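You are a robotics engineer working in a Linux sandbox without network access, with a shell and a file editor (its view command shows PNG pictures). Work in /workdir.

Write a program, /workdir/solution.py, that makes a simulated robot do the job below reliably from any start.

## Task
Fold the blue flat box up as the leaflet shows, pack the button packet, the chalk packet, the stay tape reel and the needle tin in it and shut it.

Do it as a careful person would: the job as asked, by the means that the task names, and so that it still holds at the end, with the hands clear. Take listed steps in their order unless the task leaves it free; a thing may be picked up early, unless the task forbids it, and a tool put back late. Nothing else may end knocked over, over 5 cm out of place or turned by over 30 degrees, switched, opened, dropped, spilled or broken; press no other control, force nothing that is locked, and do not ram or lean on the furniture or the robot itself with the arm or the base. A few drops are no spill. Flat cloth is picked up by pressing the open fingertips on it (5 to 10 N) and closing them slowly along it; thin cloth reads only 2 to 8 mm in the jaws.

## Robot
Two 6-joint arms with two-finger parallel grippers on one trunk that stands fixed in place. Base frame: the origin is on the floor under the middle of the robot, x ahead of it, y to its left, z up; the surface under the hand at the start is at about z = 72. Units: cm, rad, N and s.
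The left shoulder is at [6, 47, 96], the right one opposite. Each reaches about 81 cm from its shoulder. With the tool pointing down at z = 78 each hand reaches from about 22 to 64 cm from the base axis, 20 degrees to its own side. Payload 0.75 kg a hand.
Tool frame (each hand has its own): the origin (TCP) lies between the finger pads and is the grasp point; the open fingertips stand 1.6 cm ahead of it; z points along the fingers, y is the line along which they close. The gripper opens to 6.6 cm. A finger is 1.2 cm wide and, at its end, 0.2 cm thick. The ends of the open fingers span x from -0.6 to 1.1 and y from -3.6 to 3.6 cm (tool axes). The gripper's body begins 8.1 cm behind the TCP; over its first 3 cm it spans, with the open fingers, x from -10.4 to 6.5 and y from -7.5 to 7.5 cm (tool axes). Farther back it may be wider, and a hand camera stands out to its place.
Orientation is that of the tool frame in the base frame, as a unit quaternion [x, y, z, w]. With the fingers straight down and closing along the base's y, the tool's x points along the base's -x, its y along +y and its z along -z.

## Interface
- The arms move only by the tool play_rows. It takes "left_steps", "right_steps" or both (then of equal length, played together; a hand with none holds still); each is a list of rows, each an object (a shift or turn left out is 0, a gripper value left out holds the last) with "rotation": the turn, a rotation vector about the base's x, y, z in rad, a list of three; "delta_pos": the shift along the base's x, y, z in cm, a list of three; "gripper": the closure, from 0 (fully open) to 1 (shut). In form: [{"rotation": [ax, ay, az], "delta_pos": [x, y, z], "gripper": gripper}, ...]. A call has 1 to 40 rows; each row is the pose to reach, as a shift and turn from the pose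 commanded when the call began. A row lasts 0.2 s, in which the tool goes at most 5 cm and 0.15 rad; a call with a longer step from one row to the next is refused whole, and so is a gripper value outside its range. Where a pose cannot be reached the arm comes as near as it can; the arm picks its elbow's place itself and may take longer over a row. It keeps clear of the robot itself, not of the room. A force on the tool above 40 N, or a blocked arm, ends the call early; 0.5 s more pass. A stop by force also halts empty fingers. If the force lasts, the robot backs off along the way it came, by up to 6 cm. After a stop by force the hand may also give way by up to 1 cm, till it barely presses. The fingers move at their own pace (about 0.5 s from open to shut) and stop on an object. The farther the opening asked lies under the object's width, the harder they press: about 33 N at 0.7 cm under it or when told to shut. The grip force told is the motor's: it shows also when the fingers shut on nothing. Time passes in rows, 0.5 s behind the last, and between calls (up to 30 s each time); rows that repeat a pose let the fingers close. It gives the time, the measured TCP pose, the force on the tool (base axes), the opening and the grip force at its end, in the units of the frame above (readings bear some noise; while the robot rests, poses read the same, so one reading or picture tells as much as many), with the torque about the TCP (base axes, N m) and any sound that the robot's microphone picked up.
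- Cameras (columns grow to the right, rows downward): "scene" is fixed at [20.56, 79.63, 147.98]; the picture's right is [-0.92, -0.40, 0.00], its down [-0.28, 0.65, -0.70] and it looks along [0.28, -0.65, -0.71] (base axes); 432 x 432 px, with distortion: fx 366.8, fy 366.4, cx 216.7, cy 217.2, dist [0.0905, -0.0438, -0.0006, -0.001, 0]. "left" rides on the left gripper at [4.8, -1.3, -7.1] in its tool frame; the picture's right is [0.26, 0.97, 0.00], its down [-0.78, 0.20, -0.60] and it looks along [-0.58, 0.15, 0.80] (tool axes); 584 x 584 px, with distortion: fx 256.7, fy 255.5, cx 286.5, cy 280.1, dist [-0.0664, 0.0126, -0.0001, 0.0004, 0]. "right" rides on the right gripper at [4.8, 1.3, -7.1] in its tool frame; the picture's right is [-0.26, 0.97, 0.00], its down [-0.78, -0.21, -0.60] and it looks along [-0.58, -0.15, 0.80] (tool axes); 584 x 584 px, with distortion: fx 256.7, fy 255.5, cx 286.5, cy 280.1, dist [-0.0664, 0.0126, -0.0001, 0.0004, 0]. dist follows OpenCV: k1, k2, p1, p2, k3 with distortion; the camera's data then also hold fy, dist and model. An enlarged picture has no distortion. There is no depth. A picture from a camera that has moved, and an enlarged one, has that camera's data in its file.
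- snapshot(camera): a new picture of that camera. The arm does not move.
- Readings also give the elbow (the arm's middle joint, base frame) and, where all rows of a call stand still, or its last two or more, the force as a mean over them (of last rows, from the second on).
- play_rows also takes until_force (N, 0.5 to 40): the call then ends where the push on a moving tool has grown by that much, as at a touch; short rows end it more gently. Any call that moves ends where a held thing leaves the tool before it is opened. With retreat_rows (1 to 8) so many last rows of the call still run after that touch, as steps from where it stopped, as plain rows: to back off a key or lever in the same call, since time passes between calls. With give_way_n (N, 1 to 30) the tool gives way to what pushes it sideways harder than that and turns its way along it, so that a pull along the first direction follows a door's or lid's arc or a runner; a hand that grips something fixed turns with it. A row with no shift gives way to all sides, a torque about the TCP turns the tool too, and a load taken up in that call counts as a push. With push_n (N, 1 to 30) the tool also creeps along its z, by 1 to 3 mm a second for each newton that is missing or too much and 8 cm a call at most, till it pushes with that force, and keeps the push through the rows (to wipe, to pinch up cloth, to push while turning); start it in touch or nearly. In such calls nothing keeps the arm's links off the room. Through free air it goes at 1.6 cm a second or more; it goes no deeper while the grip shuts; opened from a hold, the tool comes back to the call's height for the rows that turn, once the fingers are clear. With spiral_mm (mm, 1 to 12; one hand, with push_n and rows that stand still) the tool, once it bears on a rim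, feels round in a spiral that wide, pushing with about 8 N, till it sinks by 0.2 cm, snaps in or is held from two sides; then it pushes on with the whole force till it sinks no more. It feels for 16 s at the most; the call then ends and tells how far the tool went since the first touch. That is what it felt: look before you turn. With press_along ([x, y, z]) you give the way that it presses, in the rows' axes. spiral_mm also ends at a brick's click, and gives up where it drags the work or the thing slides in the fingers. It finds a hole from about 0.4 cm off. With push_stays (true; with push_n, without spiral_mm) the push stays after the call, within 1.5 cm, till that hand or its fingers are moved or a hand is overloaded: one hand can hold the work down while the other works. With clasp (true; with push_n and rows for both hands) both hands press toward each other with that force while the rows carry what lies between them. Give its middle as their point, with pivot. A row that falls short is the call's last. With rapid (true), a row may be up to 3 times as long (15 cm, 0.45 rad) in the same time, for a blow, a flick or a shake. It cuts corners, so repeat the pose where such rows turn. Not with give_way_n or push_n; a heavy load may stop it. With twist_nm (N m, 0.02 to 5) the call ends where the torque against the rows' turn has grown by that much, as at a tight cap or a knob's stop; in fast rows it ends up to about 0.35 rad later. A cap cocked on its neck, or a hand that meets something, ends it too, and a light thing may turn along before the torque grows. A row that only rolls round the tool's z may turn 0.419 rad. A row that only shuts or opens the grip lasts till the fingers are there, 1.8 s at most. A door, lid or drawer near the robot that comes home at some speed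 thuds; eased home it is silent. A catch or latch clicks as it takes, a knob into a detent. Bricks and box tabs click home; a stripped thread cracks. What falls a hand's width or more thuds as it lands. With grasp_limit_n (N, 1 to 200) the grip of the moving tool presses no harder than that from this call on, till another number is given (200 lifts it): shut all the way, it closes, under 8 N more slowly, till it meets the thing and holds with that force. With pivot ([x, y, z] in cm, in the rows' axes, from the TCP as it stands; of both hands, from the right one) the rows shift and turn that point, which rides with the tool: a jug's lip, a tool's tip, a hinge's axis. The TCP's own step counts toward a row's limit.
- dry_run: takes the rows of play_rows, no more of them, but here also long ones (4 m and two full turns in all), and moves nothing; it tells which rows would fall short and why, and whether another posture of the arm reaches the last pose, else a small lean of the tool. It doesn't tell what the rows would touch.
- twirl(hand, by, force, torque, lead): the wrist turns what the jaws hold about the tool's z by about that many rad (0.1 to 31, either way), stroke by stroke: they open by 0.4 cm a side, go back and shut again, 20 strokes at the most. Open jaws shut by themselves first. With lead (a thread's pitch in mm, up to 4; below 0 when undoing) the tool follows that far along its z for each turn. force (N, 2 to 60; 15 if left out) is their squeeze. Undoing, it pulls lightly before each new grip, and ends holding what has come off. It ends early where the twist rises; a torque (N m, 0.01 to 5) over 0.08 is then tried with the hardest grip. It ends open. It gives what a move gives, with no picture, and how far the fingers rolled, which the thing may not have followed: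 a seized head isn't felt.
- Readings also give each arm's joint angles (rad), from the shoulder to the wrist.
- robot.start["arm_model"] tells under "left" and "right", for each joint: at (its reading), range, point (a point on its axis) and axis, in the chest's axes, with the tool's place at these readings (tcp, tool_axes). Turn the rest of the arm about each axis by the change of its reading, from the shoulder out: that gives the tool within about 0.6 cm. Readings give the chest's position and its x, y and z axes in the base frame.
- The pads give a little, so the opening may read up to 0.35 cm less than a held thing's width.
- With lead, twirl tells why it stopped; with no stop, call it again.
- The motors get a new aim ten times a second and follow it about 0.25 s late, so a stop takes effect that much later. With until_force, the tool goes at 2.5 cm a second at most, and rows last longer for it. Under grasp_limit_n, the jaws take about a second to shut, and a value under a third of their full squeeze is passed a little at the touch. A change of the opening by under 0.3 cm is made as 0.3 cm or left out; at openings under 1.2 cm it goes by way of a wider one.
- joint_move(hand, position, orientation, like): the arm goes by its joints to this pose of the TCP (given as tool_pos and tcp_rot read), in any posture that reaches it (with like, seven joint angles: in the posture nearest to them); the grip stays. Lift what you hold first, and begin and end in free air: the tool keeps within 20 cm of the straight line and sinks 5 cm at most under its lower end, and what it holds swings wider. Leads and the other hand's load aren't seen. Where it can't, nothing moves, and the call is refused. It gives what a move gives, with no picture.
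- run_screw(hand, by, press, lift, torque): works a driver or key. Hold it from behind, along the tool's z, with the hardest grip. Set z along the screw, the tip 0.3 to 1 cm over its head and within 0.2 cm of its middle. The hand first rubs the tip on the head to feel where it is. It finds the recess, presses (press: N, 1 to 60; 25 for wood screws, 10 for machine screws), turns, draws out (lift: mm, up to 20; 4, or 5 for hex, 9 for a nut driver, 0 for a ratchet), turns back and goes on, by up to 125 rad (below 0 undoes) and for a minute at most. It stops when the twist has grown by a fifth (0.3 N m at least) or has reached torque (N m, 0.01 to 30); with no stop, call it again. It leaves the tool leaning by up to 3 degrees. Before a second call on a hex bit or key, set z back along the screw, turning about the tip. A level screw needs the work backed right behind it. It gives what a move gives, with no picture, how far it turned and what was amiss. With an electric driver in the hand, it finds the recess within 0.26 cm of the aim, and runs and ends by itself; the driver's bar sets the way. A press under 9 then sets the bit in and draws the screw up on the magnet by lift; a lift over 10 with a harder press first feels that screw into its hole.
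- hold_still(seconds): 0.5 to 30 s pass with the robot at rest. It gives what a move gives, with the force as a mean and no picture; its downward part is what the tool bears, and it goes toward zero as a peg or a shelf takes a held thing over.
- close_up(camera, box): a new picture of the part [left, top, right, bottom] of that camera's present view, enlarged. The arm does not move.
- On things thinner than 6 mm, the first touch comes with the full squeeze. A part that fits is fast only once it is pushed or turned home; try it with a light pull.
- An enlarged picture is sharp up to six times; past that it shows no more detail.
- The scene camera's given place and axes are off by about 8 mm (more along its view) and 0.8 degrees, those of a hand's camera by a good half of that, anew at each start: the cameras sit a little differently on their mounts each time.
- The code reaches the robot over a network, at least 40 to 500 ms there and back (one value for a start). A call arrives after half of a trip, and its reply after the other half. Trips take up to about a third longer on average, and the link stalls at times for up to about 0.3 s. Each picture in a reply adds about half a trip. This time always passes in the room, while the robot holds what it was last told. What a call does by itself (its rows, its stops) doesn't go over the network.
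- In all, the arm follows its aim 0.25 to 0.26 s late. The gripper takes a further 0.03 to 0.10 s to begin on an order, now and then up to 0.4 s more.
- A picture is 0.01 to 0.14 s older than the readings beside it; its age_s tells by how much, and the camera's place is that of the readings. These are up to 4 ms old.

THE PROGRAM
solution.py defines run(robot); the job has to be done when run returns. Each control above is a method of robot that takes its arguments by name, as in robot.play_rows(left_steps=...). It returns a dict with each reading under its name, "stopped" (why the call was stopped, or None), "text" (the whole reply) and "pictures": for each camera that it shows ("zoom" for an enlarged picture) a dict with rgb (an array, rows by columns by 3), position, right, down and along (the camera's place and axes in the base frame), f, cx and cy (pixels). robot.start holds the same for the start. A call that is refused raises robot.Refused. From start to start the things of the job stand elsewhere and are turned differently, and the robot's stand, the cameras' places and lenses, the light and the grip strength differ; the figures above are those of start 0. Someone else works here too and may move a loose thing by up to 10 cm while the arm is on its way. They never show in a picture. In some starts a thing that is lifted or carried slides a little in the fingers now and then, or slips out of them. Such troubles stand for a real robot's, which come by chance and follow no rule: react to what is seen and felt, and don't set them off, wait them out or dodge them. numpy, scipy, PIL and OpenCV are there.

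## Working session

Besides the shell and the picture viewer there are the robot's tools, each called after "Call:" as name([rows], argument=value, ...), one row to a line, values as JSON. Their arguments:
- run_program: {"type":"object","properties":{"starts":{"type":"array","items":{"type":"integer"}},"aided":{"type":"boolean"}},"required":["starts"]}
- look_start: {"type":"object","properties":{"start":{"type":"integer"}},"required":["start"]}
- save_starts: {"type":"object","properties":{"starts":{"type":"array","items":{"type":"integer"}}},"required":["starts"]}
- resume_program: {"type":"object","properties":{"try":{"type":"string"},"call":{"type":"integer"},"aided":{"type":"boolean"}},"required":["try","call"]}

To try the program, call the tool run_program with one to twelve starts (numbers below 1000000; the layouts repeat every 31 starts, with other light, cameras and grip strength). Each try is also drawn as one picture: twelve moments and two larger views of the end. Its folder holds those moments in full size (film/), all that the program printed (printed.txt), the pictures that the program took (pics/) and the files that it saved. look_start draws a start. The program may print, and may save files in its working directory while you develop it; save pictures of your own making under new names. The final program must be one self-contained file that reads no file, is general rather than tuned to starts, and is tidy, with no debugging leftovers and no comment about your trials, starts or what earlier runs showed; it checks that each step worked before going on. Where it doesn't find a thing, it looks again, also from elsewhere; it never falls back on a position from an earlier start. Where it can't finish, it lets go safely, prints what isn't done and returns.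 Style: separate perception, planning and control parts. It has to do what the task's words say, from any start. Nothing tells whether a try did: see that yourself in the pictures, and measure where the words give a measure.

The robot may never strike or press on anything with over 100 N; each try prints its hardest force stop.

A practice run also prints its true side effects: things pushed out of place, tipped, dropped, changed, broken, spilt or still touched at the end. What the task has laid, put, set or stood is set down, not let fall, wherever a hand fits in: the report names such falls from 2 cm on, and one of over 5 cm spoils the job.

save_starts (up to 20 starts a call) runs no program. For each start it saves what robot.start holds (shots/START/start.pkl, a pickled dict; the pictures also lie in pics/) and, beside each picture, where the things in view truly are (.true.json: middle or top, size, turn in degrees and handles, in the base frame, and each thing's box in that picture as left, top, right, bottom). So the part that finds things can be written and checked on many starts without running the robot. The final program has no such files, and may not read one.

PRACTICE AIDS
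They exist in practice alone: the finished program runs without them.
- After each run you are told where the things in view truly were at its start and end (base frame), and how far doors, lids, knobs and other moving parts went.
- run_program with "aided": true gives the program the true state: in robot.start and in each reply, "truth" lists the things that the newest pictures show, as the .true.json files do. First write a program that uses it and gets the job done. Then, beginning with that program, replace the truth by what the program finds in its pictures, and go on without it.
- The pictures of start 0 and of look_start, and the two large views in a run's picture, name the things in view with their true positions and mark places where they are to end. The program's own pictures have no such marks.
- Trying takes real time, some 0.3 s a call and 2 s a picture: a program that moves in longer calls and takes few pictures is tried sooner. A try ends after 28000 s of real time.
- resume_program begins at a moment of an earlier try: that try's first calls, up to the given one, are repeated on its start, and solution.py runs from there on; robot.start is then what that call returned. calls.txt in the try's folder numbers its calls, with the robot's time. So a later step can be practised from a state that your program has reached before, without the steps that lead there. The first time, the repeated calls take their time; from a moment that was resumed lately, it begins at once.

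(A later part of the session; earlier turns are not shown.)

```bash
cd /workdir && cat src/k_arm.py src/m_bench.py
```

```text
# ---------------------------------------------------------------- control: the arms

class Body:
    """The link to the robot, with its latest readings."""

    def __init__(self, robot):
        self.robot, self.readings, self.clicks = robot, dict(robot.start), 0

    def call(self, control, **arguments):
        try:
            reply = getattr(self.robot, control)(**arguments)
        except self.robot.Refused as refusal:
            raise Trouble(f"{control} was refused: {refusal}") from None
        self.readings.update(reply)
        self.clicks += sum(line.count("click") for line in reply["text"].splitlines() if line.startswith("heard"))
        return reply

    def joints(self, hand):
        return np.array(self.readings[hand + "_joint angles"])[JOINTS]

    def read_pose(self, hand):
        return Pose(self.readings[hand + "_tool_pos"],
                    Rotation.from_quat(self.readings[hand + "_tcp_rot"]).as_matrix())

    def picture(self, camera, data):
        return Picture(camera, data, None if camera == "scene" else self.joints(camera))


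class Arm:
    """One arm, driven in true poses: the tracker's joint offsets are taken out of every command."""

    def __init__(self, body, tracker, hand):
        self.body, self.tracker, self.hand = body, tracker, hand
        self.linkage = tracker.linkages[hand]

    @property
    def joints(self):
        return self.body.joints(self.hand) + self.tracker.offsets(self.hand)

    @property
    def pose(self):
        as_read = self.linkage.tool(self.body.joints(self.hand))
        return self.linkage.tool(self.joints) @ as_read.inverse() @ self.body.read_pose(self.hand)

    @property
    def opening(self):
        return self.body.readings[self.hand + "_grip_width"]

    @property
    def is_holding(self):
        return self.opening > 1.2 and self.body.readings[self.hand + "_grip_force"] > 3

    @property
    def force(self):
        return np.array(self.body.readings[self.hand + "_wrist_force"])

    @property
    def torque(self):
        return np.array(self.body.readings[self.hand + "_wrist_torque"])

    def fingertip(self, side):
        return self.pose([TIP_X, side * self.opening / 2, TIP_Z])

    def play(self, poses, openings=None, holding=False, **options):
        """Pass through the poses, one to a row; False if stopped by a force or, when holding, by a lost grip."""
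        joints, _ = self.linkage.track(np.array([pose.p for pose in poses]), np.array([pose.R for pose in poses]),
                                       self.joints)
        anchor = last = self.body.read_pose(self.hand)
        aims = []
        for q, opening in zip(joints, np.broadcast_to(np.nan if openings is None else openings, len(poses))):
            aim = self.linkage.tool(q - self.tracker.offsets(self.hand))
            aims += [(pose, opening) for pose in densified([last, aim], ROW_SHIFT, ROW_TURN)]
            last = aim
        releases = 0 if holding else 3
        while aims:
            rows = []
            for aim, opening in aims[:40]:
                rows.append({"delta_pos": (aim.p - anchor.p).tolist(),
                             "rotation": rotvec_of(aim.R @ anchor.R.T).tolist()})
                if np.isfinite(opening):
                    rows[-1]["gripper"] = float(np.clip(1 - opening / FULL_OPENING, 0, 1))
            stopped = self.body.call("play_rows", **{self.hand + "_steps": rows}, **options)["stopped"]
            if not stopped:
                anchor, aims = aim, aims[40:]
            elif releases and "left the tool" in stopped:
                anchor, releases = self.body.read_pose(self.hand), releases - 1
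                aims = aims[np.argmin([pose_gap(anchor, pose) for pose, _ in aims[:40]]):]
            else:
                return False
        return True

    def glide(self, *poses, step=2.0, opening=None, rest=1, **options):
        """Go straight from pose to pose, at most step cm to a row."""
        path = densified([self.pose, *poses], step)
        return self.play(path + path[-1:] * rest, opening, **options)

    def settle(self, pose, within=0.12, tries=4):
        """Take out what the soft joints leave of a move."""
        for _ in range(tries):
            if pose_gap(self.pose, pose) < within:
                break
            self.glide(pose)

    def loaded(self, force):
        """The pose to command so that the tool, held where it is, pushes with this much more force."""
        tool, points, axes = self.linkage.chain(self.joints)
        torques = np.cross(axes, tool.p - points) @ np.asarray(force) / 100
        return self.linkage.tool(self.joints + torques / JOINT_STIFFNESS) @ tool.inverse() @ self.pose

    def press(self, force, within=2.5):
        """Bear down on what the tool touches till it pushes back with this force; False if it does not."""
        for _ in range(6):
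            missing = force - self.force
            if np.linalg.norm(missing) < within:
                return True
            self.play([self.loaded(-0.8 * missing) if self.force[2] > 7 else self.pose.shifted(-0.25 * EZ)] * 2)
        return False

    def unload(self):
        self.play([self.loaded(self.force)] * 2)

    def wait(self, seconds):
        self.body.call("hold_still", seconds=seconds)

    def grip(self, opening, **options):
        return self.play([self.pose], opening, **options)

    def swing(self, joints):
        """Go through free air to a posture; False if the robot finds no way there."""
        as_read = joints - self.tracker.offsets(self.hand)
        pose = self.linkage.tool(as_read)
        try:
            reply = self.body.call("joint_move", hand=self.hand, position=pose.p.tolist(),
                                   orientation=Rotation.from_matrix(pose.R).as_quat().tolist(),
                                   like=np.insert(as_read, 2, 0.0).tolist())
        except Trouble:
            return False
        if reply["stopped"]:
            raise Trouble("the arm met something on its way")
        return True

    def snapshot(self):
        picture = self.body.picture(self.hand, self.body.call("snapshot", camera=self.hand)["pictures"][self.hand])
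        picture.hide_fingers(self.tracker.mount(self.hand), self.opening, 6)
        if self.is_holding:
            picture.hide_load(self.tracker.mount(self.hand))
        return picture


# ---------------------------------------------------------------- control: looking and getting about

PARKED = {"left": (28.0, 52.0, 104.0), "right": (28.0, -42.0, 104.0)}


class Bench:
    """The two arms at the table, with all that is known of it."""

    def __init__(self, robot):
        self.body = body = Body(robot)
        self.first = {name: body.picture(name, data) for name, data in robot.start["pictures"].items()}
        hands = ("left", "right")
        chest = np.array(robot.start["chest position"])
        self.tracker = Tracker({hand: Linkage(robot.start["arm_model"][hand], chest) for hand in hands},
                               {hand: body.read_pose(hand).inverse() @ self.first[hand].pose for hand in hands})
        self.arms = {hand: Arm(body, self.tracker, hand) for hand in hands}
        self.left, self.right = self.arms.values()
        self.room, self.board = Room(), None
        for hand in hands:
            self.first[hand].hide_fingers(self.tracker.mount(hand), FULL_OPENING, 20)

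    @property
    def carton(self):
        return self.tracker.carton

    def swing_is_clear(self, arm, start, end):
        poses = [arm.linkage.tool(q) for q in np.linspace(start, end, 14)[1:-1]]
        p, R = stacked(poses)
        lowest = (p[:, None] + np.einsum("nij,mj->nmi", R, HAND_POINTS))[..., 2].min()
        floor = min(ceiling(self.carton), arm.linkage.tool(start).p[2], arm.linkage.tool(end).p[2]) - 1.0
        points = rim_points(self.carton)
        gap = min(min(hand_gap(pose, points), np.linalg.norm(points - pose.p + 1.5 * EZ, axis=1).min() - 1) for pose in poses)
        return min(self.room.clearance(p, R).min(), gap) > 1 and min(p[:, 2].min(), lowest + 2) > floor

    def travel(self, arm, joints):
        """Take the hand through free air to a posture, higher up or by a detour if need be; False if it cannot."""
        start = arm.joints
        routes = [[joints]] + [[(start + joints) / 2 - [0, rise, 0, 0, 0, 0], joints] for rise in (0.2, 0.4, 0.6)]
        clear = [route for route in routes if all(self.swing_is_clear(arm, *leg) for leg in zip([start] + route, route))]
        routes = (clear or routes[-1:])[:2] + [[self.parked(arm), joints]]
        return any(all(arm.swing(posture) for posture in route) for route in routes)

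    @staticmethod
    def parked(arm):
        return arm.linkage.solve(np.array(PARKED[arm.hand]), axes_from(-EZ, EY))[0]

    def park(self, arm):
        if np.abs(arm.joints - self.parked(arm)).max() > 0.2:
            self.travel(arm, self.parked(arm))

    def leave(self, arm, back):
        """Draw the fingers back along themselves, then rise over the carton and open them."""
        drawn = arm.pose.shifted(-back * arm.pose.R[:, 2])
        arm.glide(drawn, rest=0)
        arm.glide(drawn.shifted(EZ * max(0.5, ceiling(self.carton) + 1 - drawn.p[2])), opening=FULL_OPENING,
                  rest=2, grasp_limit_n=200)

    def scene_picture(self, points=None, margin=30):
        """A picture from the fixed camera, enlarged to show just these points if any are given."""
        if points is None:
            return self.body.picture("scene", self.body.call("snapshot", camera="scene")["pictures"]["scene"])
        whole = self.first["scene"]
        pixels = whole.project(points, self.tracker.camera(whole)[0])
        size = min(np.ptp(pixels, axis=0).max() + margin, whole.size.min() - 1)
        corner = np.clip((pixels.min(0) + pixels.max(0) - size) / 2, 0, whole.size - 1 - size)
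        reply = self.body.call("close_up", camera="scene", box=[int(v) for v in (*corner, *(corner + size))])
        return self.body.picture("scene", reply["pictures"]["zoom"])

    def tour(self, arm, target, count):
        """Pictures of the target out of several postures, which also show where the fingertips are."""
        pictures = []
        for posture in calibration_postures(arm.linkage, self.room, self.tracker.mount(arm.hand), target,
                                            arm.joints, count):
            if self.travel(arm, posture):
                pictures.append(arm.snapshot())
        self.tracker.fit_fingertips(arm.hand, pictures)
        for picture in pictures:
            picture.hide_fingers(self.tracker.mount(arm.hand), FULL_OPENING, 6)
        return pictures

    def survey(self):
        """Find the flat blank, learn the left arm's errors on it, and map the free table round it."""
        self.park(self.right)
        self.park(self.left)
        overviews = [self.first["scene"], self.first["left"], self.scene_picture(), self.left.snapshot()]
        guesses = blank_guesses(self.tracker, overviews)
        if not guesses:
            raise Trouble("the flat box was not found")
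        self.tracker.carton = guesses[0]
        pictures = self.tour(self.left, self.carton.pose([0, 3, 0]), 7)
        self.park(self.left)
        pictures.append(self.scene_picture(rim_points(self.carton)))
        if fit_blank(self.tracker, pictures) < 0.5:
            raise Trouble("the flat box was not made out")
        bare = bare_table(self.tracker, overviews + pictures)
        self.room.learn(bare, self.carton)
        self.board = find_board(self.tracker, overviews + pictures, bare)
        if self.board:
            self.room.lower(self.board(rectangle(BOARD_SIDE + 7, BOARD_SIDE + 7)), 3.0)

    def look(self, arm, cartons, shift, yaw, folds):
        """Find the carton anew. It should be like the first of the cartons, within these cm and degrees."""
        priors = [self.tracker.expecting(carton, shift, yaw, folds) for carton in cartons]
        self.tracker.adopt(priors[0])
        loose = [name for name in FOLDS if self.tracker.doubt(name) > 4]
        pictures, eyes = [], []
        for count in range(1, 6):
            posture = telling_view(self.tracker, self.room, arm.hand, self.first[arm.hand], arm.joints, loose, eyes)
            if posture is not None:
                self.travel(arm, posture)
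                eyes.append(arm.linkage.tool(posture)(self.tracker.mount(arm.hand).p))
                pictures.append(arm.snapshot())
            if posture is None or count == 3:
                pictures.append(self.scene_picture(rim_points(self.carton), 90))
                priors += [prior.expecting(prior.carton, 6, 25, {name: 20 for name in loose}) for prior in priors]
            if count == 4:
                priors.append(priors[0].expecting(priors[0].carton, 6, 25, {name: 25 for name in FOLDS}))
            if count > 1:
                self.tracker.adopt(max((follow_carton(prior, pictures) for prior in priors),
                                       key=lambda trial: rim_share(trial, pictures)))
                self.tracker.adopt(self.tracker.expecting(self.carton, 0, 0, {}))
                if is_convincing(self.tracker, pictures, loose):
                    return
        if rim_share(self.tracker, pictures) < 0.4:
            raise Trouble("the box was lost from sight")

    def glance(self, arm):
        """Whether the carton still lies where it did, by a picture that also sharpens its place."""
        pictures = [arm.snapshot()]
        hits, total = self.tracker.agreement(pictures, lenient=True)
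        found = follow_carton(self.tracker.expecting(self.carton, 3, 10, {}), pictures)
        moved = pose_gap(found.carton.pose, self.carton.pose) > 0.6 and found.agreement(pictures)[0] > 1.2 * hits + 8
        if moved or hits < 0.3 * total - 10:
            return False
        self.tracker.adopt(self.tracker.expecting(self.carton, 0.1, 0.3, {}))
        self.tracker.fit(pictures, (5, 4, 3))
        return True

    def reach(self, arm, plan):
        """Bring the open hand over the start of the best way that the plan gives; None if the carton has moved."""
        index, posture, ease = easiest(plan(self.carton), arm.linkage, self.room, arm.joints)
        if ease < -0.05 or not self.travel(arm, posture):
            raise Trouble("the box lies out of reach")
        if not self.glance(arm):
            self.look(arm, [self.carton], 5, 20, {})
            return None
        ways = plan(self.carton)
        return ways[min(index, len(ways) - 1)]
```

```bash
cd /workdir && cat src/n_folder.py src/o_packer.py
```

```text
# ---------------------------------------------------------------- control: folding

class Mishap(Exception):
    """A handling broke off; it may be tried again after a new look."""


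class Folder(Bench):
    """Folds the blank up with the left hand, move by move, looking after each at what it has done."""

    MOST_TRIES = {"pry": 8, "pinch": 5, "roll": 4, "squeeze": 3, "press": 4, "drag": 5}

    def __init__(self, robot):
        super().__init__(robot)
        self.tries = Counter()

    @property
    def locked(self):
        """The double wall's two tabs click as they go home."""
        return self.body.clicks >= 2 or (self.tries["press", "wall top"] >= 3 and is_rolled(self.carton))

    def fold(self):
        while move := next_move(self.carton, self.tries, self.locked, self.room, self.left.linkage, self.left.joints):
            self.perform(move)

    def perform(self, move):
        arm = self.left
        if self.tries[move.key] >= (25 if move.goal else self.MOST_TRIES[move.skill]):
            raise Trouble(f"the {move.name} would not go where it should")
        way = self.reach(arm, move.plan)
        if way is None:
            return
        self.tries[move.key] += 1
        before = self.carton
        try:
            getattr(self, move.skill)(arm, way)
        except Mishap:
            arm.unload()
            arm.grip(arm.opening + 2.0, grasp_limit_n=200)
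            self.leave(arm, 4.0)
        after = before.changed(move.outcome, move.goal)
        spreads = {name: 3.0 for name in FOLDS if before.angles[name] > 3}
        spreads.update({name: 8 + 0.3 * abs(angle - before.angles[name]) for name, angle in move.outcome.items()})
        if move.outcome is LOCKED:
            spreads.update({name: 12.0 for name in lineage("inner wall")})
        halfway = before.changed(SPRUNG) if move.outcome is LOCKED else between(before, after, 0.5)
        self.look(arm, [after, halfway, before], 1.5, 8, spreads)

    @staticmethod
    def play(arm, poses, openings=None, **options):
        if not arm.play(poses, openings, **options):
            raise Mishap

    def descend(self, arm, way, pose, opening):
        """From over the way's start to this pose just short of the carton."""
        if not arm.glide(way.hover, pose, opening=opening, grasp_limit_n=200):
            raise Mishap
        arm.settle(pose, 0.15, 2)

    def pry(self, arm, way):
        axis, holding = way.crease.R[:, 1], 25 * EZ + 6 * way.crease.R[:, 0]

        def lean(degrees, closing=0.0):
            over = Pose.about(arm.fingertip(-way.flip), -axis * np.radians(degrees))
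            pose = over @ arm.loaded(0.6 * (arm.force - holding))
            return pose.shifted(-way.flip * pose.R[:, 1] * closing / 2)

        opening = way.openings[0] + 0.5
        above = pry_pose(way.crease, way.inset, way.leans[0] + 1.3, opening, way.flip, 0.4)
        self.descend(arm, way, above, opening)
        self.play(arm, [above.shifted(-0.65 * EZ)] * 2)
        arm.press(holding, 3.5)
        flat = way.states[0].angles[way.name] < 8
        for _ in range(5 * flat):
            if arm.torque @ axis > 0.25:
                break
            self.play(arm, [lean(0.9)])
        self.play(arm, [arm.pose], opening - 1.8, grasp_limit_n=5)
        for _ in range(7 * flat):
            if arm.torque @ axis < 0.12:
                break
            self.play(arm, [lean(-0.55)])
        seat = arm.opening - way.openings[0]
        for stage, width in enumerate(way.openings[1:] + seat):
            holding = (25 - 2 * stage) * EZ + max(0, 6 - 2 * stage) * way.crease.R[:, 0]
            step = lean(way.leans[stage + 1] - way.leans[stage], way.openings[stage] - way.openings[stage + 1])
            self.play(arm, [step], width - 1.6, grasp_limit_n=min(6 + stage, 8))
            if arm.opening < width - 1.0:
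                break
        else:
            arm.wait(4)
        arm.play([arm.loaded(arm.force).shifted(0.3 * EZ)] * 2)
        clear = arm.pose.shifted(0.5 * EZ + 0.5 * way.flip * arm.pose.R[:, 1])
        arm.play([clear] * 2, min(FULL_OPENING, arm.opening + 1.4), grasp_limit_n=200)
        self.leave(arm, 5.0)

    def take(self, arm, way):
        """Slip the fingers round the panel's rim and shut them."""
        entry, first = way.poses[0], way.poses[1].shifted(0.1 * EZ)
        self.descend(arm, way, entry.shifted(-(way.hold.depth + 0.8) * entry.R[:, 2]), way.opening)
        if not arm.glide(entry, step=1.0):
            raise Mishap
        if way.scoops:
            raised = first.shifted(way.flip * first.R[:, 1] * (way.opening - CARD) / 2)
            poses = [entry.toward(raised, k / 3) for k in (1, 2, 3)] + [raised.toward(first, k / 3) for k in (1, 2, 3)]
            self.play(arm, poses + [first] * 2, way.opening * np.array([1, 1, 1, 0.66, 0.33, 0, 0, 0]))
        else:
            self.play(arm, [first] * 3, 0.0)
        if arm.opening < 0.08 + way.hold.thickness / 2:
            raise Mishap

    def lead(self, arm, way):
        """Lead the pinched panel along the way's legs, keeping the carton pressed to the table where they ask."""
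        lift = 0.1
        for leg in way.legs:
            lift = lift if leg.lift is None else leg.lift
            count = len(leg.states) - 1
            for indices in np.array_split(np.arange(1, count + 1), max(1, round(count / leg.stage))):
                poses = [way.hold.pose(leg.states[index], way.flip).shifted(lift * EZ) for index in indices]
                self.play(arm, poses + poses[-1:], holding=True)
                if arm.opening < 0.08:
                    raise Mishap
                if leg.bear is not None:
                    lift += np.clip((arm.force[2] - leg.bear) / 30, -0.3, 0.4)
            if leg.press:
                arm.press(leg.press * EZ, 3.5)
            if leg.pause:
                arm.wait(leg.pause)
                if arm.force[2] > 10:
                    arm.unload()

    def pinch(self, arm, way):
        self.take(arm, way)
        self.lead(arm, way)
        arm.play([arm.pose] * 3, 2.2 + way.hold.thickness)
        self.leave(arm, way.hold.depth + 1.5)

    def drag(self, arm, way):
        self.descend(arm, way, way.poses[0].shifted(0.4 * EZ), 5.0)
        self.play(arm, [way.poses[0].shifted(-0.1 * EZ)] * 2)
        arm.press(14 * EZ, 4)
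        for pose in way.poses[2::2] + way.poses[-1:] * 3:
            aim = Pose([*pose.p[:2], arm.pose.p[2] + np.clip((arm.force[2] - 14) / 30, -0.3, 0.3)], pose.R)
            if not arm.glide(aim, step=1.0):
                raise Mishap
        arm.unload()
        self.leave(arm, 2.0)

    def roll(self, arm, way):
        self.body.clicks = 0
        self.take(arm, way)
        self.lead(arm, way)
        for last, (finger, *key) in zip(way.keys, way.keys[1:]):
            count = int(max(abs(key[1] - last[2]) / 6, abs(key[2] - last[3]) / 0.4, 2)) + 1
            rows = list(zip(*(np.linspace(a, b, count + 1)[1:] for a, b in zip(last[1:], key))))
            rows += rows[-1:] * 2
            self.play(arm, [fork_pose(way.crease, way.flip, finger, *row) for row in rows], [row[-1] for row in rows])
            if arm.force[2] > 24:
                raise Mishap
        self.clamp(arm, way)

    def squeeze(self, arm, way):
        self.descend(arm, way, way.poses[0].shifted(5.2 * EZ), 5.0)
        if not arm.glide(way.poses[0], step=1.0):
            raise Mishap
        self.clamp(arm, way)

    def clamp(self, arm, way):
        """Squeeze the foot of the double wall and rock the hand: the tabs slide over the floor and into their slots."""
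        def rocked(degrees):
            return fork_pose(way.crease, way.flip, 1, (CARD / 2, 1.1), 90 + degrees, 1.2)

        self.play(arm, [rocked(0)] * 3, 0.0)
        for rock in (9, -4, 11, -4):
            if arm.opening > 0.95:
                self.play(arm, [Pose.about(way.crease.p, way.crease.R[:, 1] * np.radians(rock)) @ rocked(0)] * 3)
        self.play(arm, [rocked(4)] * 3 + [rocked(-2)] + [rocked(-8)] * 3)
        arm.play([rocked(-8)] * 3 + [rocked(-3).shifted(EZ)], 2.8)
        self.leave(arm, 5.5)

    def press(self, arm, way):
        self.descend(arm, way, way.poses[0].shifted(0.1 * EZ), 1.5)
        self.play(arm, [way.poses[0].shifted(-0.6 * EZ)] * 2)
        for force in (12, 24):
            arm.press(force * EZ, 4.0)
        arm.unload()
        self.leave(arm, 2.0)


# ---------------------------------------------------------------- control: packing and shutting

class Packer(Folder):
    """Brings the items into the folded tray with whichever hand suits."""

    def __init__(self, robot):
        super().__init__(robot)
        self.items = wanted_items()

    def other(self, arm):
        return self.right if arm is self.left else self.left

    def relocate(self, rate):
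        """Slide the tray, with whatever lies in it, to the site that is rated best; False if there is none."""
        self.tries["relocate"] += 1
        move = self.tries["relocate"] < 10 and relocation(self.carton, self.room, self.left.linkage, self.left.joints, rate)
        if move:
            self.park(self.right)
            self.perform(move)
        return bool(move)

    def shutting_site(self):
        while min(easiest(plan(self.carton), arm.linkage, self.room, arm.joints)[2]
                  for plan, arm in ((tuck_ways, self.right), (hook_ways, self.left))) < 0.08:
            if not self.relocate(lambda sites: packing_scores(sites, self.tracker.linkages, [], [])):
                raise Trouble("no place was found for the box that both hands reach")

    def calibrate(self, arm):
        """Learn the other arm's errors from pictures of the tray, whose place is known."""
        self.tries["calibrate"] += 1
        self.park(self.other(arm))
        for _ in range(2):
            pictures = self.tour(arm, self.carton.pose([0, 2, 3]), 7)
            trial = self.tracker.expecting(self.carton, 0.2, 0.5, {})
            trial.fit(pictures, (40, 40, 30, 30, 20, 20, 14, 10, 7, 5, 3, 3))
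            if rim_share(trial, pictures) > 0.55:
                return self.tracker.adopt(trial)
        raise Trouble(f"the {arm.hand} hand's camera did not make out the box")

    def support(self, point, item=None):
        """The point, at the height of what the item would stand on there."""
        height = TABLE_Z
        if (np.abs(self.carton.pose.inverse()(point)[:2]) < [9.2, 7.4]).all():
            below = [other for other in self.others(item) if np.linalg.norm((other.pose.p - point)[:2]) < 2.0]
            height = TABLE_Z + CARD + ITEM_HEIGHT * len(below)
        elif self.board and np.abs(self.board.inverse()(point)[:2]).max() < BOARD_SIDE / 2:
            height = BOARD_Z
        return np.array([*point[:2], height])

    def spot(self, item, picture, middle, radius):
        """Note where the item lies, if the picture shows it within the radius."""
        camera = self.tracker.camera(picture)[0]
        pose, score = TopView(picture, camera, self.support(middle, item), radius).find(item)
        if score > 0.4 and abs(self.support(pose.p, item)[2] - pose.p[2]) > 0.1:
            pose, score = TopView(picture, camera, self.support(pose.p, item), 3.0).find(item)
        found = score > (0.7 if radius > 2.5 else 0.6)
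        if found:
            item.pose = pose
            item.place = self.carton.pose.inverse() @ pose if is_inside(item, self.carton) else None
        return found

    def spot_below(self, item, arm, middle):
        """Whether the hand's camera shows the item at or near the spot; else it is sought all round."""
        picture = arm.snapshot()
        if self.spot(item, picture, middle, 6.0) or self.spot(item, picture, middle, 2.0):
            return True
        self.search([item], middle)
        return False

    def overviews(self, target):
        """Pictures of a spot on the table, one after another, each from another side."""
        eyes = []
        for arm in (self.left, self.right) if target[1] > 0 else (self.right, self.left):
            mount = self.tracker.mount(arm.hand)
            poses, postures = reachable_views(arm.linkage, self.room, view_poses(mount, target, 25, (90, 72, 55)),
                                              TABLE_Z + 11)
            for _ in range(min(2, len(poses))):
                cameras = np.array([pose(mount.p) for pose in poses])
                merits = 0.3 * cameras[:, 2] - 0.3 * np.abs(postures - arm.joints).sum(1)
                index = np.argmax(merits - sum(4 * np.exp(-np.linalg.norm(cameras - eye, axis=1) / 10) for eye in eyes))
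                eyes.append(cameras[index])
                self.park(self.other(arm))
                if self.travel(arm, postures[index]):
                    yield arm.snapshot()

    def search(self, items, first):
        """Look for the items about a spot, then in the tray, on the board and all round."""
        spots = [first, self.carton.pose.p] + ([self.board.p] if self.board else [])
        ring = [middle + 16 * turn_deg(EZ, bearing)[:, 0] for middle in (first, spots[-1]) for bearing in range(0, 360, 72)]
        for target, views in [(spot, 3) for spot in spots] + [(spot, 1) for spot in ring]:
            for picture in islice(self.overviews(self.support(target)), views):
                items = [item for item in items if not self.spot(item, picture, target, 15.0)]
                if not items:
                    return
        for item in items:
            item.pose = item.place = None

    def others(self, item):
        for other in self.items:
            if other.place:
                other.pose = self.carton.pose @ other.place
        return [other for other in self.items if other.pose and other is not item]

    def next_transfer(self, todo):
        """The ease, hand, way and item of the next transfer; None if the tray has been moved instead.

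        An item that reaches no free place wherever the tray stands is laid on top of another.
        """
        linkages, others = self.tracker.linkages, self.others(None)
        grips = {item: grips_for(self.carton, item, self.others(item), linkages, self.room) for item in todo}
        tops = [tuple(item.place.p + ITEM_HEIGHT * EZ) for item in others if item.place and item.place.p[2] < 1]
        for places in filter(None, (free_places(self.carton, others), tops)):
            plan = packing_plan(self.carton, grips, places, linkages, self.room)
            if not plan or (not self.tries["relocate"] and (len(plan) < len(todo) or plan[0][0] < 0.2)):
                if self.relocate(lambda sites: packing_scores(sites, linkages, places, list(grips.values()))):
                    return None
            if plan:
                return plan[0]
        raise Trouble(f"the {todo[0].name} cannot be brought to the box")

    def pack(self):
        self.search(self.items, self.board.p if self.board else np.array([42.0, -12.0, TABLE_Z]))
        while todo := [item for item in self.items if item.pose and not item.place and self.tries[item.name] < 6]:
            if transfer := self.next_transfer(todo):
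                _, hand, way, item = transfer
                if hand == "right" and not self.tries["calibrate"]:
                    self.calibrate(self.right)
                    self.search(todo, np.mean([item.pose.p for item in todo], 0))
                else:
                    self.transfer(item, self.arms[hand], way)

    def transfer(self, item, arm, way):
        """Bring an item along the way, unless it is found to have moved, and see where it has got to."""
        self.tries[item.name] += 1
        self.park(self.other(arm))
        planned = item.pose
        if not self.travel(arm, way.merit(arm.linkage, self.room)[0][0, 0]) or not self.spot_below(item, arm, planned.p):
            return
        shift, spun = item.pose.p - planned.p, wrap_deg(4 * (item.pose.yaw - planned.yaw)) / 4
        if np.linalg.norm(shift) > 1.5 or abs(spun) > 15:
            return
        start = Pose(way.poses[0].p + shift, turn_deg(EZ, spun) @ way.poses[0].R)
        path = densified([start, Pose([*start.p[:2], way.poses[1].p[2]], start.R), *way.poses[2:-1]], 2.0)
        place, undisturbed = self.carton.pose.inverse() @ way.poses[-1], True
        try:
            self.pick(arm, start.shifted(-0.4 * EZ * self.tries["missed", item.name]))
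            self.play(arm, path + path[-1:] * 2, holding=True)
            if undisturbed := self.glance(arm):
                self.set_down(arm, self.carton.pose @ place)
        except Mishap:
            self.tries["missed", item.name] += arm.pose.p[2] < start.p[2] + 3
        if arm.is_holding:
            self.put_back(arm, path, start)
        released = arm.pose([TIP_X, 0, 1.0])
        arm.glide(arm.pose.shifted(EZ * max(0.5, CARRY_Z + 1 - arm.pose.p[2])), opening=arm.opening + 0.1, rest=0)
        arm.grip(FULL_OPENING, grasp_limit_n=200)
        self.spot_below(item, arm, released)
        if not undisturbed:
            self.look(arm, [self.carton], 5, 20, {})

    def lower(self, arm, pose):
        """Come straight down to a pose, the last part gently; False if something is in the way well above it."""
        above = pose.shifted(1.7 * EZ)
        if not arm.glide(Pose([*pose.p[:2], arm.pose.p[2]], pose.R), above, step=1.0, holding=arm.is_holding):
            return False
        arm.settle(above, 0.15, 2)
        for _ in range(3):
            arm.glide(pose, step=0.35, until_force=9)
            if arm.force[2] > 5 or arm.pose.p[2] < pose.p[2] + 0.15:
                break
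        return arm.pose.p[2] < pose.p[2] + 1.1

    def pick(self, arm, pose):
        """Grip an item lightly, with the fingertips just off the ground."""
        if not self.lower(arm, pose):
            raise Mishap
        if arm.force[2] > 4:
            arm.glide(arm.loaded(arm.force).shifted(0.6 * EZ))
        self.play(arm, [arm.pose] * 3, 0.0, grasp_limit_n=10)
        if not 3.2 < arm.opening < 5.6:
            arm.grip(FULL_OPENING, grasp_limit_n=200)
            raise Mishap

    def set_down(self, arm, pose):
        if not self.lower(arm, pose.shifted(-0.1 * EZ)):
            raise Mishap
        arm.play([arm.pose] * 3, arm.opening + 1.1, grasp_limit_n=200)

    def put_back(self, arm, path, start):
        back = path[np.argmin([pose_gap(arm.pose, pose) for pose in path])::-1]
        arm.glide(*[pose for pose in back if pose.p[2] > CARRY_Z - 0.1] or back[:1], holding=True)
        self.lower(arm, start)
        arm.play([arm.pose] * 3, FULL_OPENING, grasp_limit_n=200)


class Job(Packer):
    """Shuts the lid with both hands."""

    def trace(self, arm, keys, step):
        """Go through poses, each with its opening."""
        for pose, opening in keys:
            path = densified([arm.pose, pose], step, 0.07)
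            self.play(arm, path + path[-1:] * 2, [*np.linspace(arm.opening, opening, len(path) + 1)[1:], opening, opening])

    def shut(self):
        left, right = self.left, self.right
        self.park(left)
        if self.reach(right, tuck_ways) is None or (hook := self.reach(left, hook_ways)) is None:
            return
        index = np.argmin([pose_gap(way.top, right.pose) for way in tuck_ways(self.carton)])
        tuck = tuck_ways(self.carton)[index]
        self.descend(right, tuck, *tuck.parts["back"][0])
        self.descend(left, hook, hook.poses[0], HOOK_OPENING)
        left.glide(*hook.poses[1:], step=0.7, rest=3)
        self.mark("ajar")
        self.trace(right, tuck.parts["rise"][:1], 1.5)
        pictures = [right.snapshot(), left.snapshot()]
        self.trace(right, tuck.parts["rise"][1:], 1.5)
        pictures.append(right.snapshot())
        prior = self.tracker.expecting(self.carton.changed(AJAR), 0.5, 3, {"back wall": 2.5, "lid": 7, "lid flap": 7})
        self.tracker.adopt(follow_carton(prior, pictures))
        self.note(pictures)
        tuck = tuck_ways(self.carton)[index]
        for part, step in (("meet", 0.8), ("tuck", 0.4), ("free", 0.4)):
            for key in tuck.parts[part]:
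                self.trace(right, [key], step)
                self.mark(part)
        self.note([right.snapshot()])
        self.trace(right, tuck.parts["home"], 0.4)
        self.mark("home")
        right.press(10 * EZ, 4.0)
        self.mark("pressed")
        self.leave(left, 4.0)
        right.wait(25)
        right.unload()
        self.leave(right, 3.0)
        self.mark("rightoff")
```

```bash
cd /workdir && cat src/h_reach.py src/i_sites.py src/l_packing.py
```

```text
# ---------------------------------------------------------------- planning: what an arm can do, and where

PLATFORM_FRONT, PLATFORM_HEIGHT = 17.5, 12.0
TIGHTEST_ELBOW = 2.87
HAND_POINTS = np.array([[x, y, z] for x in (-3, 3) for y in (-7.5, 7.5) for z in (-8.1, -11)]
                       + [[-10.4, y, z] for y in (-2.3, 2.3) for z in (-8.1, -12)] + [[6.5, 0, -7]]
                       + [[x, y, -20] for x in (-4, 4) for y in (-4, 4)])


def stacked(poses):
    return np.array([pose.p for pose in poses]), np.array([pose.R for pose in poses])


def tool_at(tip, z, y):
    """The tool pose with the middle between the fingertips at this point."""
    R = axes_from(z, y)
    return Pose(tip - R @ [TIP_X, 0, TIP_Z], R)


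def map_values(grid, points):
    cells = np.int32((points[..., :2] - GRID_ORIGIN) / CELL + 0.5)
    return grid[np.clip(cells[..., 1], 0, len(grid) - 1), np.clip(cells[..., 0], 0, grid.shape[1] - 1)]


class Room:
    """What the hands and the carton have to keep clear of."""

    UNKNOWN_HEIGHT = 10.0

    def __init__(self):
        self.edge, self.far = PLATFORM_FRONT, 62.0
        self.free = np.zeros(GRID_X.shape, np.uint8)
        self.space = np.zeros(GRID_X.shape, np.float32)
        self.heights = np.zeros(GRID_X.shape, np.float32)

    def learn(self, bare, carton):
        """Take in the bare table: its near edge, the leaflet's foot, and where things may stand."""
        under = cv2.dilate(covered_cells(carton.corners().values()), disc(3))
        labels = cv2.connectedComponents(bare | under | self.free)[1]
        self.free = np.uint8(labels == np.median(labels[under > 0]))
        rows = (bare & self.free)[np.abs(GRID_Y[:, 0] - 20) < 35] > 0
        self.edge = float(np.percentile(GRID_X[0, rows[rows.any(1)].argmax(1)], 20))
        self.free[GRID_X < self.edge + 2] = 1
        blocked = (self.free == 0) & (GRID_X > 55) & (np.abs(GRID_Y - 25) < 15)
        self.far = float(GRID_X[blocked].min(initial=75.0))
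        self.space = cv2.distanceTransform(self.free, cv2.DIST_L2, 5) * CELL
        self.heights = np.float32(self.space < 1.0) * self.UNKNOWN_HEIGHT

    def lower(self, outline, height):
        """Note that nothing within this outline stands higher."""
        cells = covered_cells([outline]) > 0
        self.heights[cells] = np.minimum(self.heights[cells], height)

    def clearance(self, p, R):
        """For tool poses, the least room left round the hand's body, in cm."""
        points = p[..., None, :] + np.einsum("...ij,nj->...ni", R, HAND_POINTS)
        x, y, z = np.moveaxis(points - TABLE_Z * EZ, -1, 0)
        gaps = [z + 1.5 - map_values(self.heights, points), np.maximum(x - PLATFORM_FRONT, z - PLATFORM_HEIGHT),
                np.maximum(self.far - x + 0.25 * z, -15 - y)]
        return np.min(gaps, (0, -1))

    def berth(self, points):
        """For sets of the carton's points, the least room left round them, in cm."""
        return np.minimum(map_values(self.space, points), points[..., 0] - PLATFORM_FRONT).min(-1)


def path_merit(linkage, room, p, R):
    """For paths (second last axis of p): the joints along the better wrist posture, and an ease from 1 down.

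    Below 0 the path is out of reach, runs into a joint's limit or the room, or spins the wrist too fast.
    """
    first = linkage.solve(p[..., 0, :], R[..., 0, :, :])[0]
    clear = room.clearance(p, R).min(-1) / 3.0
    options = []
    for start in (first, linkage.flipped(first)):
        q, spare = linkage.track(p, R, start)
        jerk = np.abs(np.diff(q, axis=-2, prepend=q[..., :1, :])).max((-1, -2))
        terms = [clear, (spare.min(-1) - 1.0) / 7.0, (linkage.slack(q).min(-1) - 0.08) / 0.4, (0.75 - jerk) / 0.5,
                 (TIGHTEST_ELBOW - q[..., 2].max(-1)) / 0.25]
        options.append((q, np.minimum(np.min(terms, 0), 1.0) - 0.03 * np.abs(q[..., 3]).mean(-1)))
    (q0, ease0), (q1, ease1) = options
    return np.where((ease0 >= ease1)[..., None, None], q0, q1), np.maximum(ease0, ease1)


def view_poses(mount, target, distance, slopes):
    """Tool poses from which the hand camera has the target just above the fingertips."""
    sight_in_tool = unit(mount.R @ [0, -0.22, 1])
    poses = []
    for slope in slopes:
        for bearing in np.arange(0, 360, 45 if slope < 80 else 120):
            sight = -np.array([cosd(slope) * cosd(bearing), cosd(slope) * sind(bearing), sind(slope)])
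            for roll in np.arange(0, 360, 45):
                R = axes_from(sight, [cosd(roll), sind(roll), 0]) @ axes_from(sight_in_tool, EY).T
                if R[2, 2] < -0.55:
                    poses.append(Pose(target - distance * sight - R @ mount.p, R))
    return poses


def reachable_views(linkage, room, poses, floor):
    """Those of the poses that are easy to reach and keep the fingers above this height, with their joints."""
    p, R = stacked(poses)
    q, ease = path_merit(linkage, room, p[:, None], R[:, None])
    good = np.flatnonzero((ease > 0.3) & (p[:, 2] > floor) & (np.abs(q[:, 0, 3]) < 1.9))
    return [poses[i] for i in good], q[good, 0]


def calibration_postures(linkage, room, mount, target, start, count):
    """Postures that show the target and differ from each other as much as may be, in a handy order."""
    _, options = reachable_views(linkage, room, view_poses(mount, target, 28, (50, 70)), TABLE_Z + 12)
    options = options[np.abs(options[:, 5]) < 2.4]
    chosen, weights = [start], np.array([2, 2, 2, 1, 2, 0.7])
    for _ in range(min(count, len(options))):
        gaps = np.min([np.linalg.norm((options - q) * weights, axis=1) for q in chosen], 0)
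        chosen.append(options[gaps.argmax()])
    return sorted(chosen[1:], key=lambda q: q[3] + 0.3 * q[5])


def telling_view(tracker, room, hand, template, start, folds, taken):
    """The posture from which the hand camera tells most about these folds and the carton's place."""
    carton, mount = tracker.carton, tracker.mount(hand)
    corners = carton.corners()
    target = np.mean([corners[name].mean(0) for name in ["floor", *folds]], 0)
    poses, options = reachable_views(tracker.linkages[hand], room, view_poses(mount, target, 27, (52, 68)),
                                     ceiling(carton))
    if not poses:
        return None
    nearby = np.argsort(np.abs(options - start).sum(1))[:32]
    placed, merits = carton.placements(), []
    for index in nearby:
        camera = poses[index] @ mount
        chosen, points, _, _ = visible_rim(carton, camera.p)
        pixels = template.project(points, camera)
        seen = template.in_view(pixels, 10) & (sample(template.fingers, pixels[None], 1.0)[0] < 0.1)
        merit = np.log(seen.sum() + 5.0) - 0.12 * np.abs(options[index] - start).sum()
        for name in folds:
            swing = np.cross(placed[name].R @ PANELS[name].axis, points - placed[name](PANELS[name].hinge))
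            motion = np.linalg.norm(template.project(points + 0.02 * swing, camera) - pixels, axis=1)
            merit += 0.5 * np.log((motion ** 2)[seen & RIM_MOVED_BY[chosen, FOLDS.index(name)]].sum() + 1) / len(folds)
        merits.append(merit - sum(3 * np.exp(-np.linalg.norm(camera.p - eye) / 12) for eye in taken))
    return options[nearby[np.argmax(merits)]]


# ---------------------------------------------------------------- planning: ways to move, and sites for the carton

HAND_BOXES = np.array([[(-3.0, -7.5, -11.0), (3.0, 7.5, -8.1)], [(-10.4, -2.3, -12.0), (0.0, 2.3, -8.1)],
                       [(3.5, -3.0, -9.0), (6.5, 3.0, -6.0)], [(-4.0, -4.0, -22.0), (4.0, 4.0, -11.0)]])


def rim_points(carton, every=3):
    placed = list(carton.placements().values())
    R, p = np.array([pose.R for pose in placed]), np.array([pose.p for pose in placed])
    return np.einsum("nij,nj->ni", R[RIM_PANEL[::every]], RIM_POINT[::every]) + p[RIM_PANEL[::every]]


def hand_gap(pose, points):
    """How near the hand's body comes to any of the points."""
    local = pose.inverse()(points)[:, None]
    return np.maximum(HAND_BOXES[:, 0] - local, local - HAND_BOXES[:, 1]).max(-1).min()


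def ceiling(carton):
    """The height at which the fingers pass over the carton and the small things on the table."""
    return max(TABLE_Z + 9, rim_points(carton)[:, 2].max() + 4.5)


class Way:
    """One way to make a move: the tool's poses, led in from above, and the carton's state at each."""

    def __init__(self, poses, states, lead=5.0, cost=0.0, clears=None, **details):
        self.poses, self.states, self.cost = poses, states, cost
        self.hover = poses[0].shifted(-lead * poses[0].R[:, 2])
        self.top = self.hover.shifted(EZ * max(0.0, (clears or ceiling(states[0])) - self.hover.p[2]))
        self.__dict__.update(details)

    def fits(self):
        """Whether the hand's body keeps off the carton."""
        pairs = list(zip([self.hover] + self.poses, self.states[:1] + self.states))
        return min(hand_gap(pose, rim_points(state)) for pose, state in pairs[::2] + pairs[-1:]) > 0.2

    def outline(self):
        states = self.states[::max(1, len(self.states) // 5)] + self.states[-1:]
        points = np.vstack([rim_points(state, 5) for state in states])
        return points[np.unique(np.round(points[:, :2] / 2), axis=0, return_index=True)[1]]

    def merit(self, linkage, room, shifts=np.zeros((1, 3)), turns=np.eye(3)[None]):
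        """The joints along the way and its ease, for the carton as it lies or moved by each turn and shift."""
        p, R = stacked(densified([self.top, self.top, self.hover, *self.poses], 2.0))
        return path_merit(linkage, room, np.einsum("gij,nj->gni", turns, p) + shifts[:, None], turns[:, None] @ R)


def easiest(ways, linkage, room, start):
    """Index, first posture and ease of the best of the ways, for an arm in the start posture."""
    rated = [(index, *way.merit(linkage, room)) for index, way in enumerate(ways) if way.fits()]
    if not rated:
        return None, None, -1.0
    index, q, ease = max(rated, key=lambda r: (
        min(r[2][0], 0.6) - ways[r[0]].cost * (r[2][0] > 0.1) - 0.02 * np.abs(r[1][0, 0] - start).sum()))
    return index, q[0, 0], float(ease[0])


def slide(carton, shift, yaw, shares):
    """Turns and shifts (shares along the last axis) that slide the carton by so much, spinning about its middle."""
    middle = rim_points(carton).mean(0)
    turns = spin(2, np.radians(np.multiply.outer(yaw, shares)))
    return turns, middle + np.asarray(shift)[..., None, :] * shares[:, None] - turns @ middle


class Sites:
    """Places on the table that the carton could be slid to, and how well each suits some moves."""

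    def __init__(self, carton, room, yaws=np.arange(-240, 241, 8)):
        self.carton, self.room = carton, room
        grid = np.array([(x, y, 0, yaw) for x in range(26, 57, 2) for y in range(0, 52, 2) for yaw in yaws], float)
        self.travels, self.yaws = (grid[:, :3] - rim_points(carton).mean(0)) * [1, 1, 0], grid[:, 3]
        self.turns, self.shifts = (a[:, 0] for a in slide(carton, self.travels, self.yaws, np.ones(1)))
        self.keep(self.moved(carton.pose.p[None])[:, 0, 0] > room.edge + 4)
        self.keep(room.berth(self.moved(rim_points(carton, 5))) > 1.0)

    def moved(self, points):
        return np.einsum("gij,nj->gni", self.turns, points) + self.shifts[:, None]

    def keep(self, chosen):
        self.travels, self.yaws, self.turns, self.shifts = (
            a[chosen] for a in (self.travels, self.yaws, self.turns, self.shifts))

    def ease(self, ways, linkage, wanted):
        """At each of the wanted sites, the ease of the best of the ways."""
        best = np.where(wanted, 0.0, 1.0)
        for way in filter(Way.fits, ways):
            roomy = np.minimum(self.room.berth(self.moved(way.outline())) / 4,
                               (self.moved(stacked(way.poses)[0])[..., 0].min(1) - self.room.edge - 3) / 4)
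            open_ = np.flatnonzero((roomy > best) & (best < 0.6))
            if len(open_):
                ease = way.merit(linkage, self.room, self.shifts[open_], self.turns[open_])[1] - way.cost
                best[open_] = np.maximum(best[open_], np.minimum(ease, roomy[open_]))
        return best * wanted

    def access(self, tools, linkage):
        """For each site, the ease of sliding the carton there with the hand in the best of these poses."""
        turns, shifts = slide(self.carton, self.travels, self.yaws, np.linspace(0, 1, 16))
        points = rim_points(self.carton, 7)
        berths = self.room.berth(np.einsum("gsij,nj->gsni", turns, points) + shifts[:, :, None])
        eases = [path_merit(linkage, self.room, turns @ tool.p + shifts, turns @ tool.R)[1] for tool in tools]
        return np.where(berths.min(1) >= np.minimum(0.5, berths[:, 0] - 0.3), np.max(eases, 0), -1.0)

    def distances(self, travel=(0, 0, 0), yaw=0.0):
        return np.linalg.norm(self.travels - travel, axis=1) + 0.25 * np.abs(self.yaws - yaw)

    def pose(self, index):
        return Pose(self.shifts[index], self.turns[index]) @ self.carton.pose


# ---------------------------------------------------------------- planning: packing and shutting

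PLACES = [(x, y, CARD / 2) for y in (3.6, -2.2) for x in (-3.9, 3.9)]
LEANS = (0, 15, -15, 28, -28, 40, -40)
HOOK_OPENING = 5.5
CARRY_Z = TABLE_Z + 8.5
AJAR = {"back wall": 90.0, "lid": 53.0}
SHUT = {"back wall": 90.0, "lid": 90.0, "lid flap": 90.0, "left lid wing": 88.0, "right lid wing": 88.0}


def grip_pose(foot, azimuth, lean):
    """The tool at an item's flanks: closing along this azimuth in the item's frame, and leaning about that line."""
    across = turn_deg(EZ, azimuth)[:, 0]
    down = turn_deg(across, lean) @ -EZ
    return foot @ tool_at(1.15 * EZ + (0.7 - 0.5 * sind(abs(lean))) * down / cosd(lean), down, across)


def pick_ways(carton, item, others, lean):
    """Grips on an item whose fingers keep off the other items and the carton."""
    azimuths = range(0, 360, 30 if item.is_round else 90)
    things = np.vstack([rim_points(carton, 1)] + [other.pose(other.outline()[0] + ITEM_HEIGHT * EZ) for other in others])
    ways = []
    for azimuth in azimuths:
        pose = grip_pose(item.pose, azimuth, lean)
        fingers = pose([[TIP_X, side * 3.7, TIP_Z - 0.5] for side in (-1, 1)])
        gap = np.linalg.norm((fingers[:, None] - things)[..., :2], axis=-1).min()
        if gap > 0.5 and hand_gap(pose, things) > 0.5:
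            span = item.width if azimuth % 180 else item.length
            cost = max(0.0, 1.5 - gap) / 3 + (span - item.width) / 10 + lean ** 2 / 7000
            ways.append(Way([pose], [carton], 0.0, cost, CARRY_Z))
    return ways


def place_ways(carton, place, lean):
    """Lower an item straight down to its place, with the fingers closing parallel to the front wall."""
    foot = carton.pose @ Pose(place)
    ways = []
    for azimuth in (0, 180):
        pose = grip_pose(foot, azimuth, lean)
        shank = carton.pose.inverse()(pose.p - 3.0 / cosd(lean) * pose.R[:, 2])
        if shank[1] > -4.6:
            ways.append(Way([pose.shifted(7 * EZ), pose], [carton] * 2, 0.0, 0.0, CARRY_Z, foot=foot))
    return ways


def transfer_ways(carton, pick, place):
    """Lift an item, carry it level and lower it, turning it either way round; low if nothing stands in the way."""
    start, end = pick.poses[0], place.poses[-1]
    yaw, points, ways = Pose(R=end.R @ start.R.T).yaw, rim_points(carton), []
    for spun in (yaw, yaw - 360 * np.sign(yaw)):
        shares = np.linspace(0, 1, int(max(abs(spun) / 12, np.linalg.norm(end.p - start.p) / 3)) + 2)
        track = start.p + np.outer(shares, end.p - start.p)
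        near = np.linalg.norm((track[:, None] - points)[..., :2], axis=-1).min(0) < 4.0
        height = max(CARRY_Z, points[near, 2].max(initial=0.0) + 3.5)
        carry = [Pose([x, y, height], turn_deg(EZ, share * spun) @ start.R) for share, (x, y, _) in zip(shares, track)]
        poses = [start, *carry, end]
        ways.append(Way(poses, [carton] * len(poses), 0.0, pick.cost + (height - CARRY_Z) / 50, CARRY_Z, foot=place.foot))
    return ways


def is_inside(item, carton):
    """Whether an item lies in the tray, clear of where the lid's wings and flap go down."""
    x, y, _ = carton.pose.inverse()(item.pose(item.outline()[0])).T
    return np.abs(x).max() < 8.2 and y.min() > -5.8 and y.max() < 7.5


def free_places(carton, others):
    """The places in the tray at which no other item is in the way of an item and the fingers."""
    points = np.vstack([[99.0] * 3] + [carton.pose.inverse()(item.pose(item.outline()[0])) for item in others])
    return [place for place in PLACES if (np.abs(points - place)[:, :2] - [3.7, 2.6]).max(1).min() > 0]


def rated(ways, linkage, room):
    """The ways that an arm can follow, each after its ease as lessened by its cost, the best first."""
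    eases = [way.merit(linkage, room)[1][0] if way.fits() else -1.0 for way in ways]
    return sorted(((min(ease, 0.6) * np.exp(-2 * way.cost), way) for ease, way in zip(eases, ways) if ease > 0.1),
                  key=lambda entry: -entry[0])


def grips_for(carton, item, others, linkages, room):
    """For each hand and lean with which the item can be picked up, the rated ways to do so."""
    grips = {(hand, lean): rated(pick_ways(carton, item, others, lean), linkages[hand], room)
             for hand in linkages for lean in LEANS}
    return {key: picks for key, picks in grips.items() if picks}


def best_transfer(carton, grips, place, linkages, room):
    """The ease, the hand and the way that best bring an item to the place."""
    pairs = [(min(picking, placing), hand, pick, way) for (hand, lean), picks in grips.items()
             for placing, way in rated(place_ways(carton, place, lean), linkages[hand], room)
             for picking, pick in picks[:6]]
    options = [(-1.0, None, None)]
    for hope, hand, pick, way in sorted(pairs, key=lambda pair: -pair[0])[:20]:
        options += [(ease, hand, way) for ease, way in rated(transfer_ways(carton, pick, way), linkages[hand], room)]
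        if any(ease > 0.7 * hope for ease, _, _ in options):
            break
    return max(options, key=lambda option: option[0])


def worth(ease):
    return np.interp(ease, [0.0, 0.04, 0.5], [0, 1, 1.6])


def packing_plan(carton, grips, places, linkages, room):
    """For as many items as may be, each to its own place: ease, hand, way and item; the hardest comes first.

    The front places suit fewer grips, so they are given away first.
    """
    options = {(item, place): (*best_transfer(carton, grips[item], place, linkages, room), item)
               for item in grips for place in places}
    count = min(len(grips), len(places))
    pairs = max((list(zip(items, order)) for items in combinations(grips, count) for order in permutations(places, count)),
                key=lambda pairs: sum(worth(options[pair][0]) * (1 - 0.02 * pair[1][1]) for pair in pairs))
    return sorted((options[pair] for pair in pairs if options[pair][1]), key=lambda option: option[0])


def lid_slope(carton):
    return carton.angles["back wall"] + carton.angles["lid"]


def hook_pose(carton, flip, steepest):
    """The upper fingertip lies on the outside of the lid, the lower one behind the back wall."""
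    crease, slope = carton.crease("back wall"), lid_slope(carton)
    along = np.interp(slope, [72, 100], [11.7, 5.0])
    overhang = (PANELS["lid"].length - along) * np.tan(np.radians(max(0.0, 200 - steepest - slope)))
    standoff = CARD / 2 + np.interp(slope, [110, 150], [0.25, 0.05]) + overhang
    point = crease.inverse()(carton.placements()["lid"](PANELS["lid"].hinge + [0, along, -standoff]))[[0, 2]]
    backing = np.degrees(np.arcsin(np.clip((CARD / 2 - point[0]) / HOOK_OPENING, 0, 1)))
    return fork_pose(crease, flip, -1, point, min(steepest, 180 - backing), HOOK_OPENING)


def lid_at(carton, slope, flap=None):
    return carton.changed({"lid": slope - carton.angles["back wall"], "lid flap": flap or carton.angles["lid flap"]})


def hook_ways(carton):
    """From behind, push the back wall up and the lid over till it is ajar."""
    upright = carton.changed({"back wall": 88.0, "lid": np.clip(carton.angles["lid"], 12.0, 50.0)})
    states = morph(carton.changed({"lid": carton.angles["lid"] - 7}), upright, carton.changed(AJAR), step=4.0)
    return [Way([hook_pose(state, flip, steepest) for state in states], states, cost=cost)
            for steepest, cost in ((135, 0.0), (125, 0.1)) for flip in FLIPS]


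# The upper fingertip rides on the lid while the lower one bends the flap in and then draws out over the front wall.
# Lid's slope, flap's angle, upper fingertip's distance from the flap's crease, tool's slope, opening.
TUCK_KEYS = {"meet": [(136, 64, 1.0, 76, 4.6), (156, 64, 1.0, 76, 4.2)],
             "tuck": [(156, 78, 1.4, 62, 3.3), (156, 118, 2.1, 44, 2.7), (168, 112, 1.8, 44, 2.0)],
             "free": [(169, 95, 1.5, 55, 3.0), (170, 92, 1.5, 60, 4.4)],
             "home": [(180, 90, 1.5, 60, 4.4)]}


def tuck_ways(carton, deeper=0.0):
    """From the front: back the tray, rise over the lid when that is ajar, and shut it with its flap tucked in."""
    crease, length = carton.crease("front wall"), PANELS["lid"].length
    ajar = carton if lid_slope(carton) > 130 else carton.changed(AJAR)
    keys = {"back": [((0.45, 3.0), 55, 0.3, carton)],
            "rise": [((4.0, 7.0), 55, 0.3, ajar), ((3.5, 14.5), 65, 4.6, ajar)]}
    for part, rows in TUCK_KEYS.items():
        for slope, flap, behind, tool_slope, opening in rows:
            state = lid_at(ajar, slope, flap)
            along = length - behind - deeper * (flap > 100)
            point = crease.inverse()(state.placements()["lid"](PANELS["lid"].hinge + [0, along, -CARD / 2]))
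            keys.setdefault(part, []).append((point[[0, 2]], tool_slope, opening, state))
    ways = []
    for flip in FLIPS:
        parts = {part: [(fork_pose(crease, flip, -1, point, 180 - slope, opening), opening)
                        for point, slope, opening, _ in rows] for part, rows in keys.items()}
        ways.append(Way([pose for rows in parts.values() for pose, _ in rows],
                        [row[-1] for rows in keys.values() for row in rows], parts=parts, clears=TABLE_Z + 9))
    return ways


def shutting_ease(sites, linkages):
    ease = sites.ease(tuck_ways(sites.carton), linkages["right"], np.ones(len(sites.yaws), bool))
    return np.minimum(ease, sites.ease(hook_ways(sites.carton), linkages["left"], ease > 0.1))


def packing_scores(sites, linkages, places, grips):
    """Scores each site by how many items can be brought to it with their grips, and by how it suits the shutting."""
    shutting = np.clip(shutting_ease(sites, linkages) / 0.5, 0, 1)
    if not grips:
        return 3 * shutting
    wanted = np.abs(wrap_deg(sites.yaws + sites.carton.pose.yaw)) < 60
    placing = {(place, hand, lean): sites.ease(place_ways(sites.carton, place, lean), linkages[hand], wanted)
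               for place in places for hand, lean in {key for options in grips for key in options}}
    packing = [{place: np.max([0 * shutting] + [np.minimum(picks[0][0], placing[place, hand, lean] - 0.12)
                                                for (hand, lean), picks in options.items()], 0) for place in places}
               for options in grips]
    scores = np.max([sum(worth(item[place]) for item, place in zip(packing, order)) for order in permutations(places)], 0)
    return scores + 2 * shutting * (scores > 1)
```

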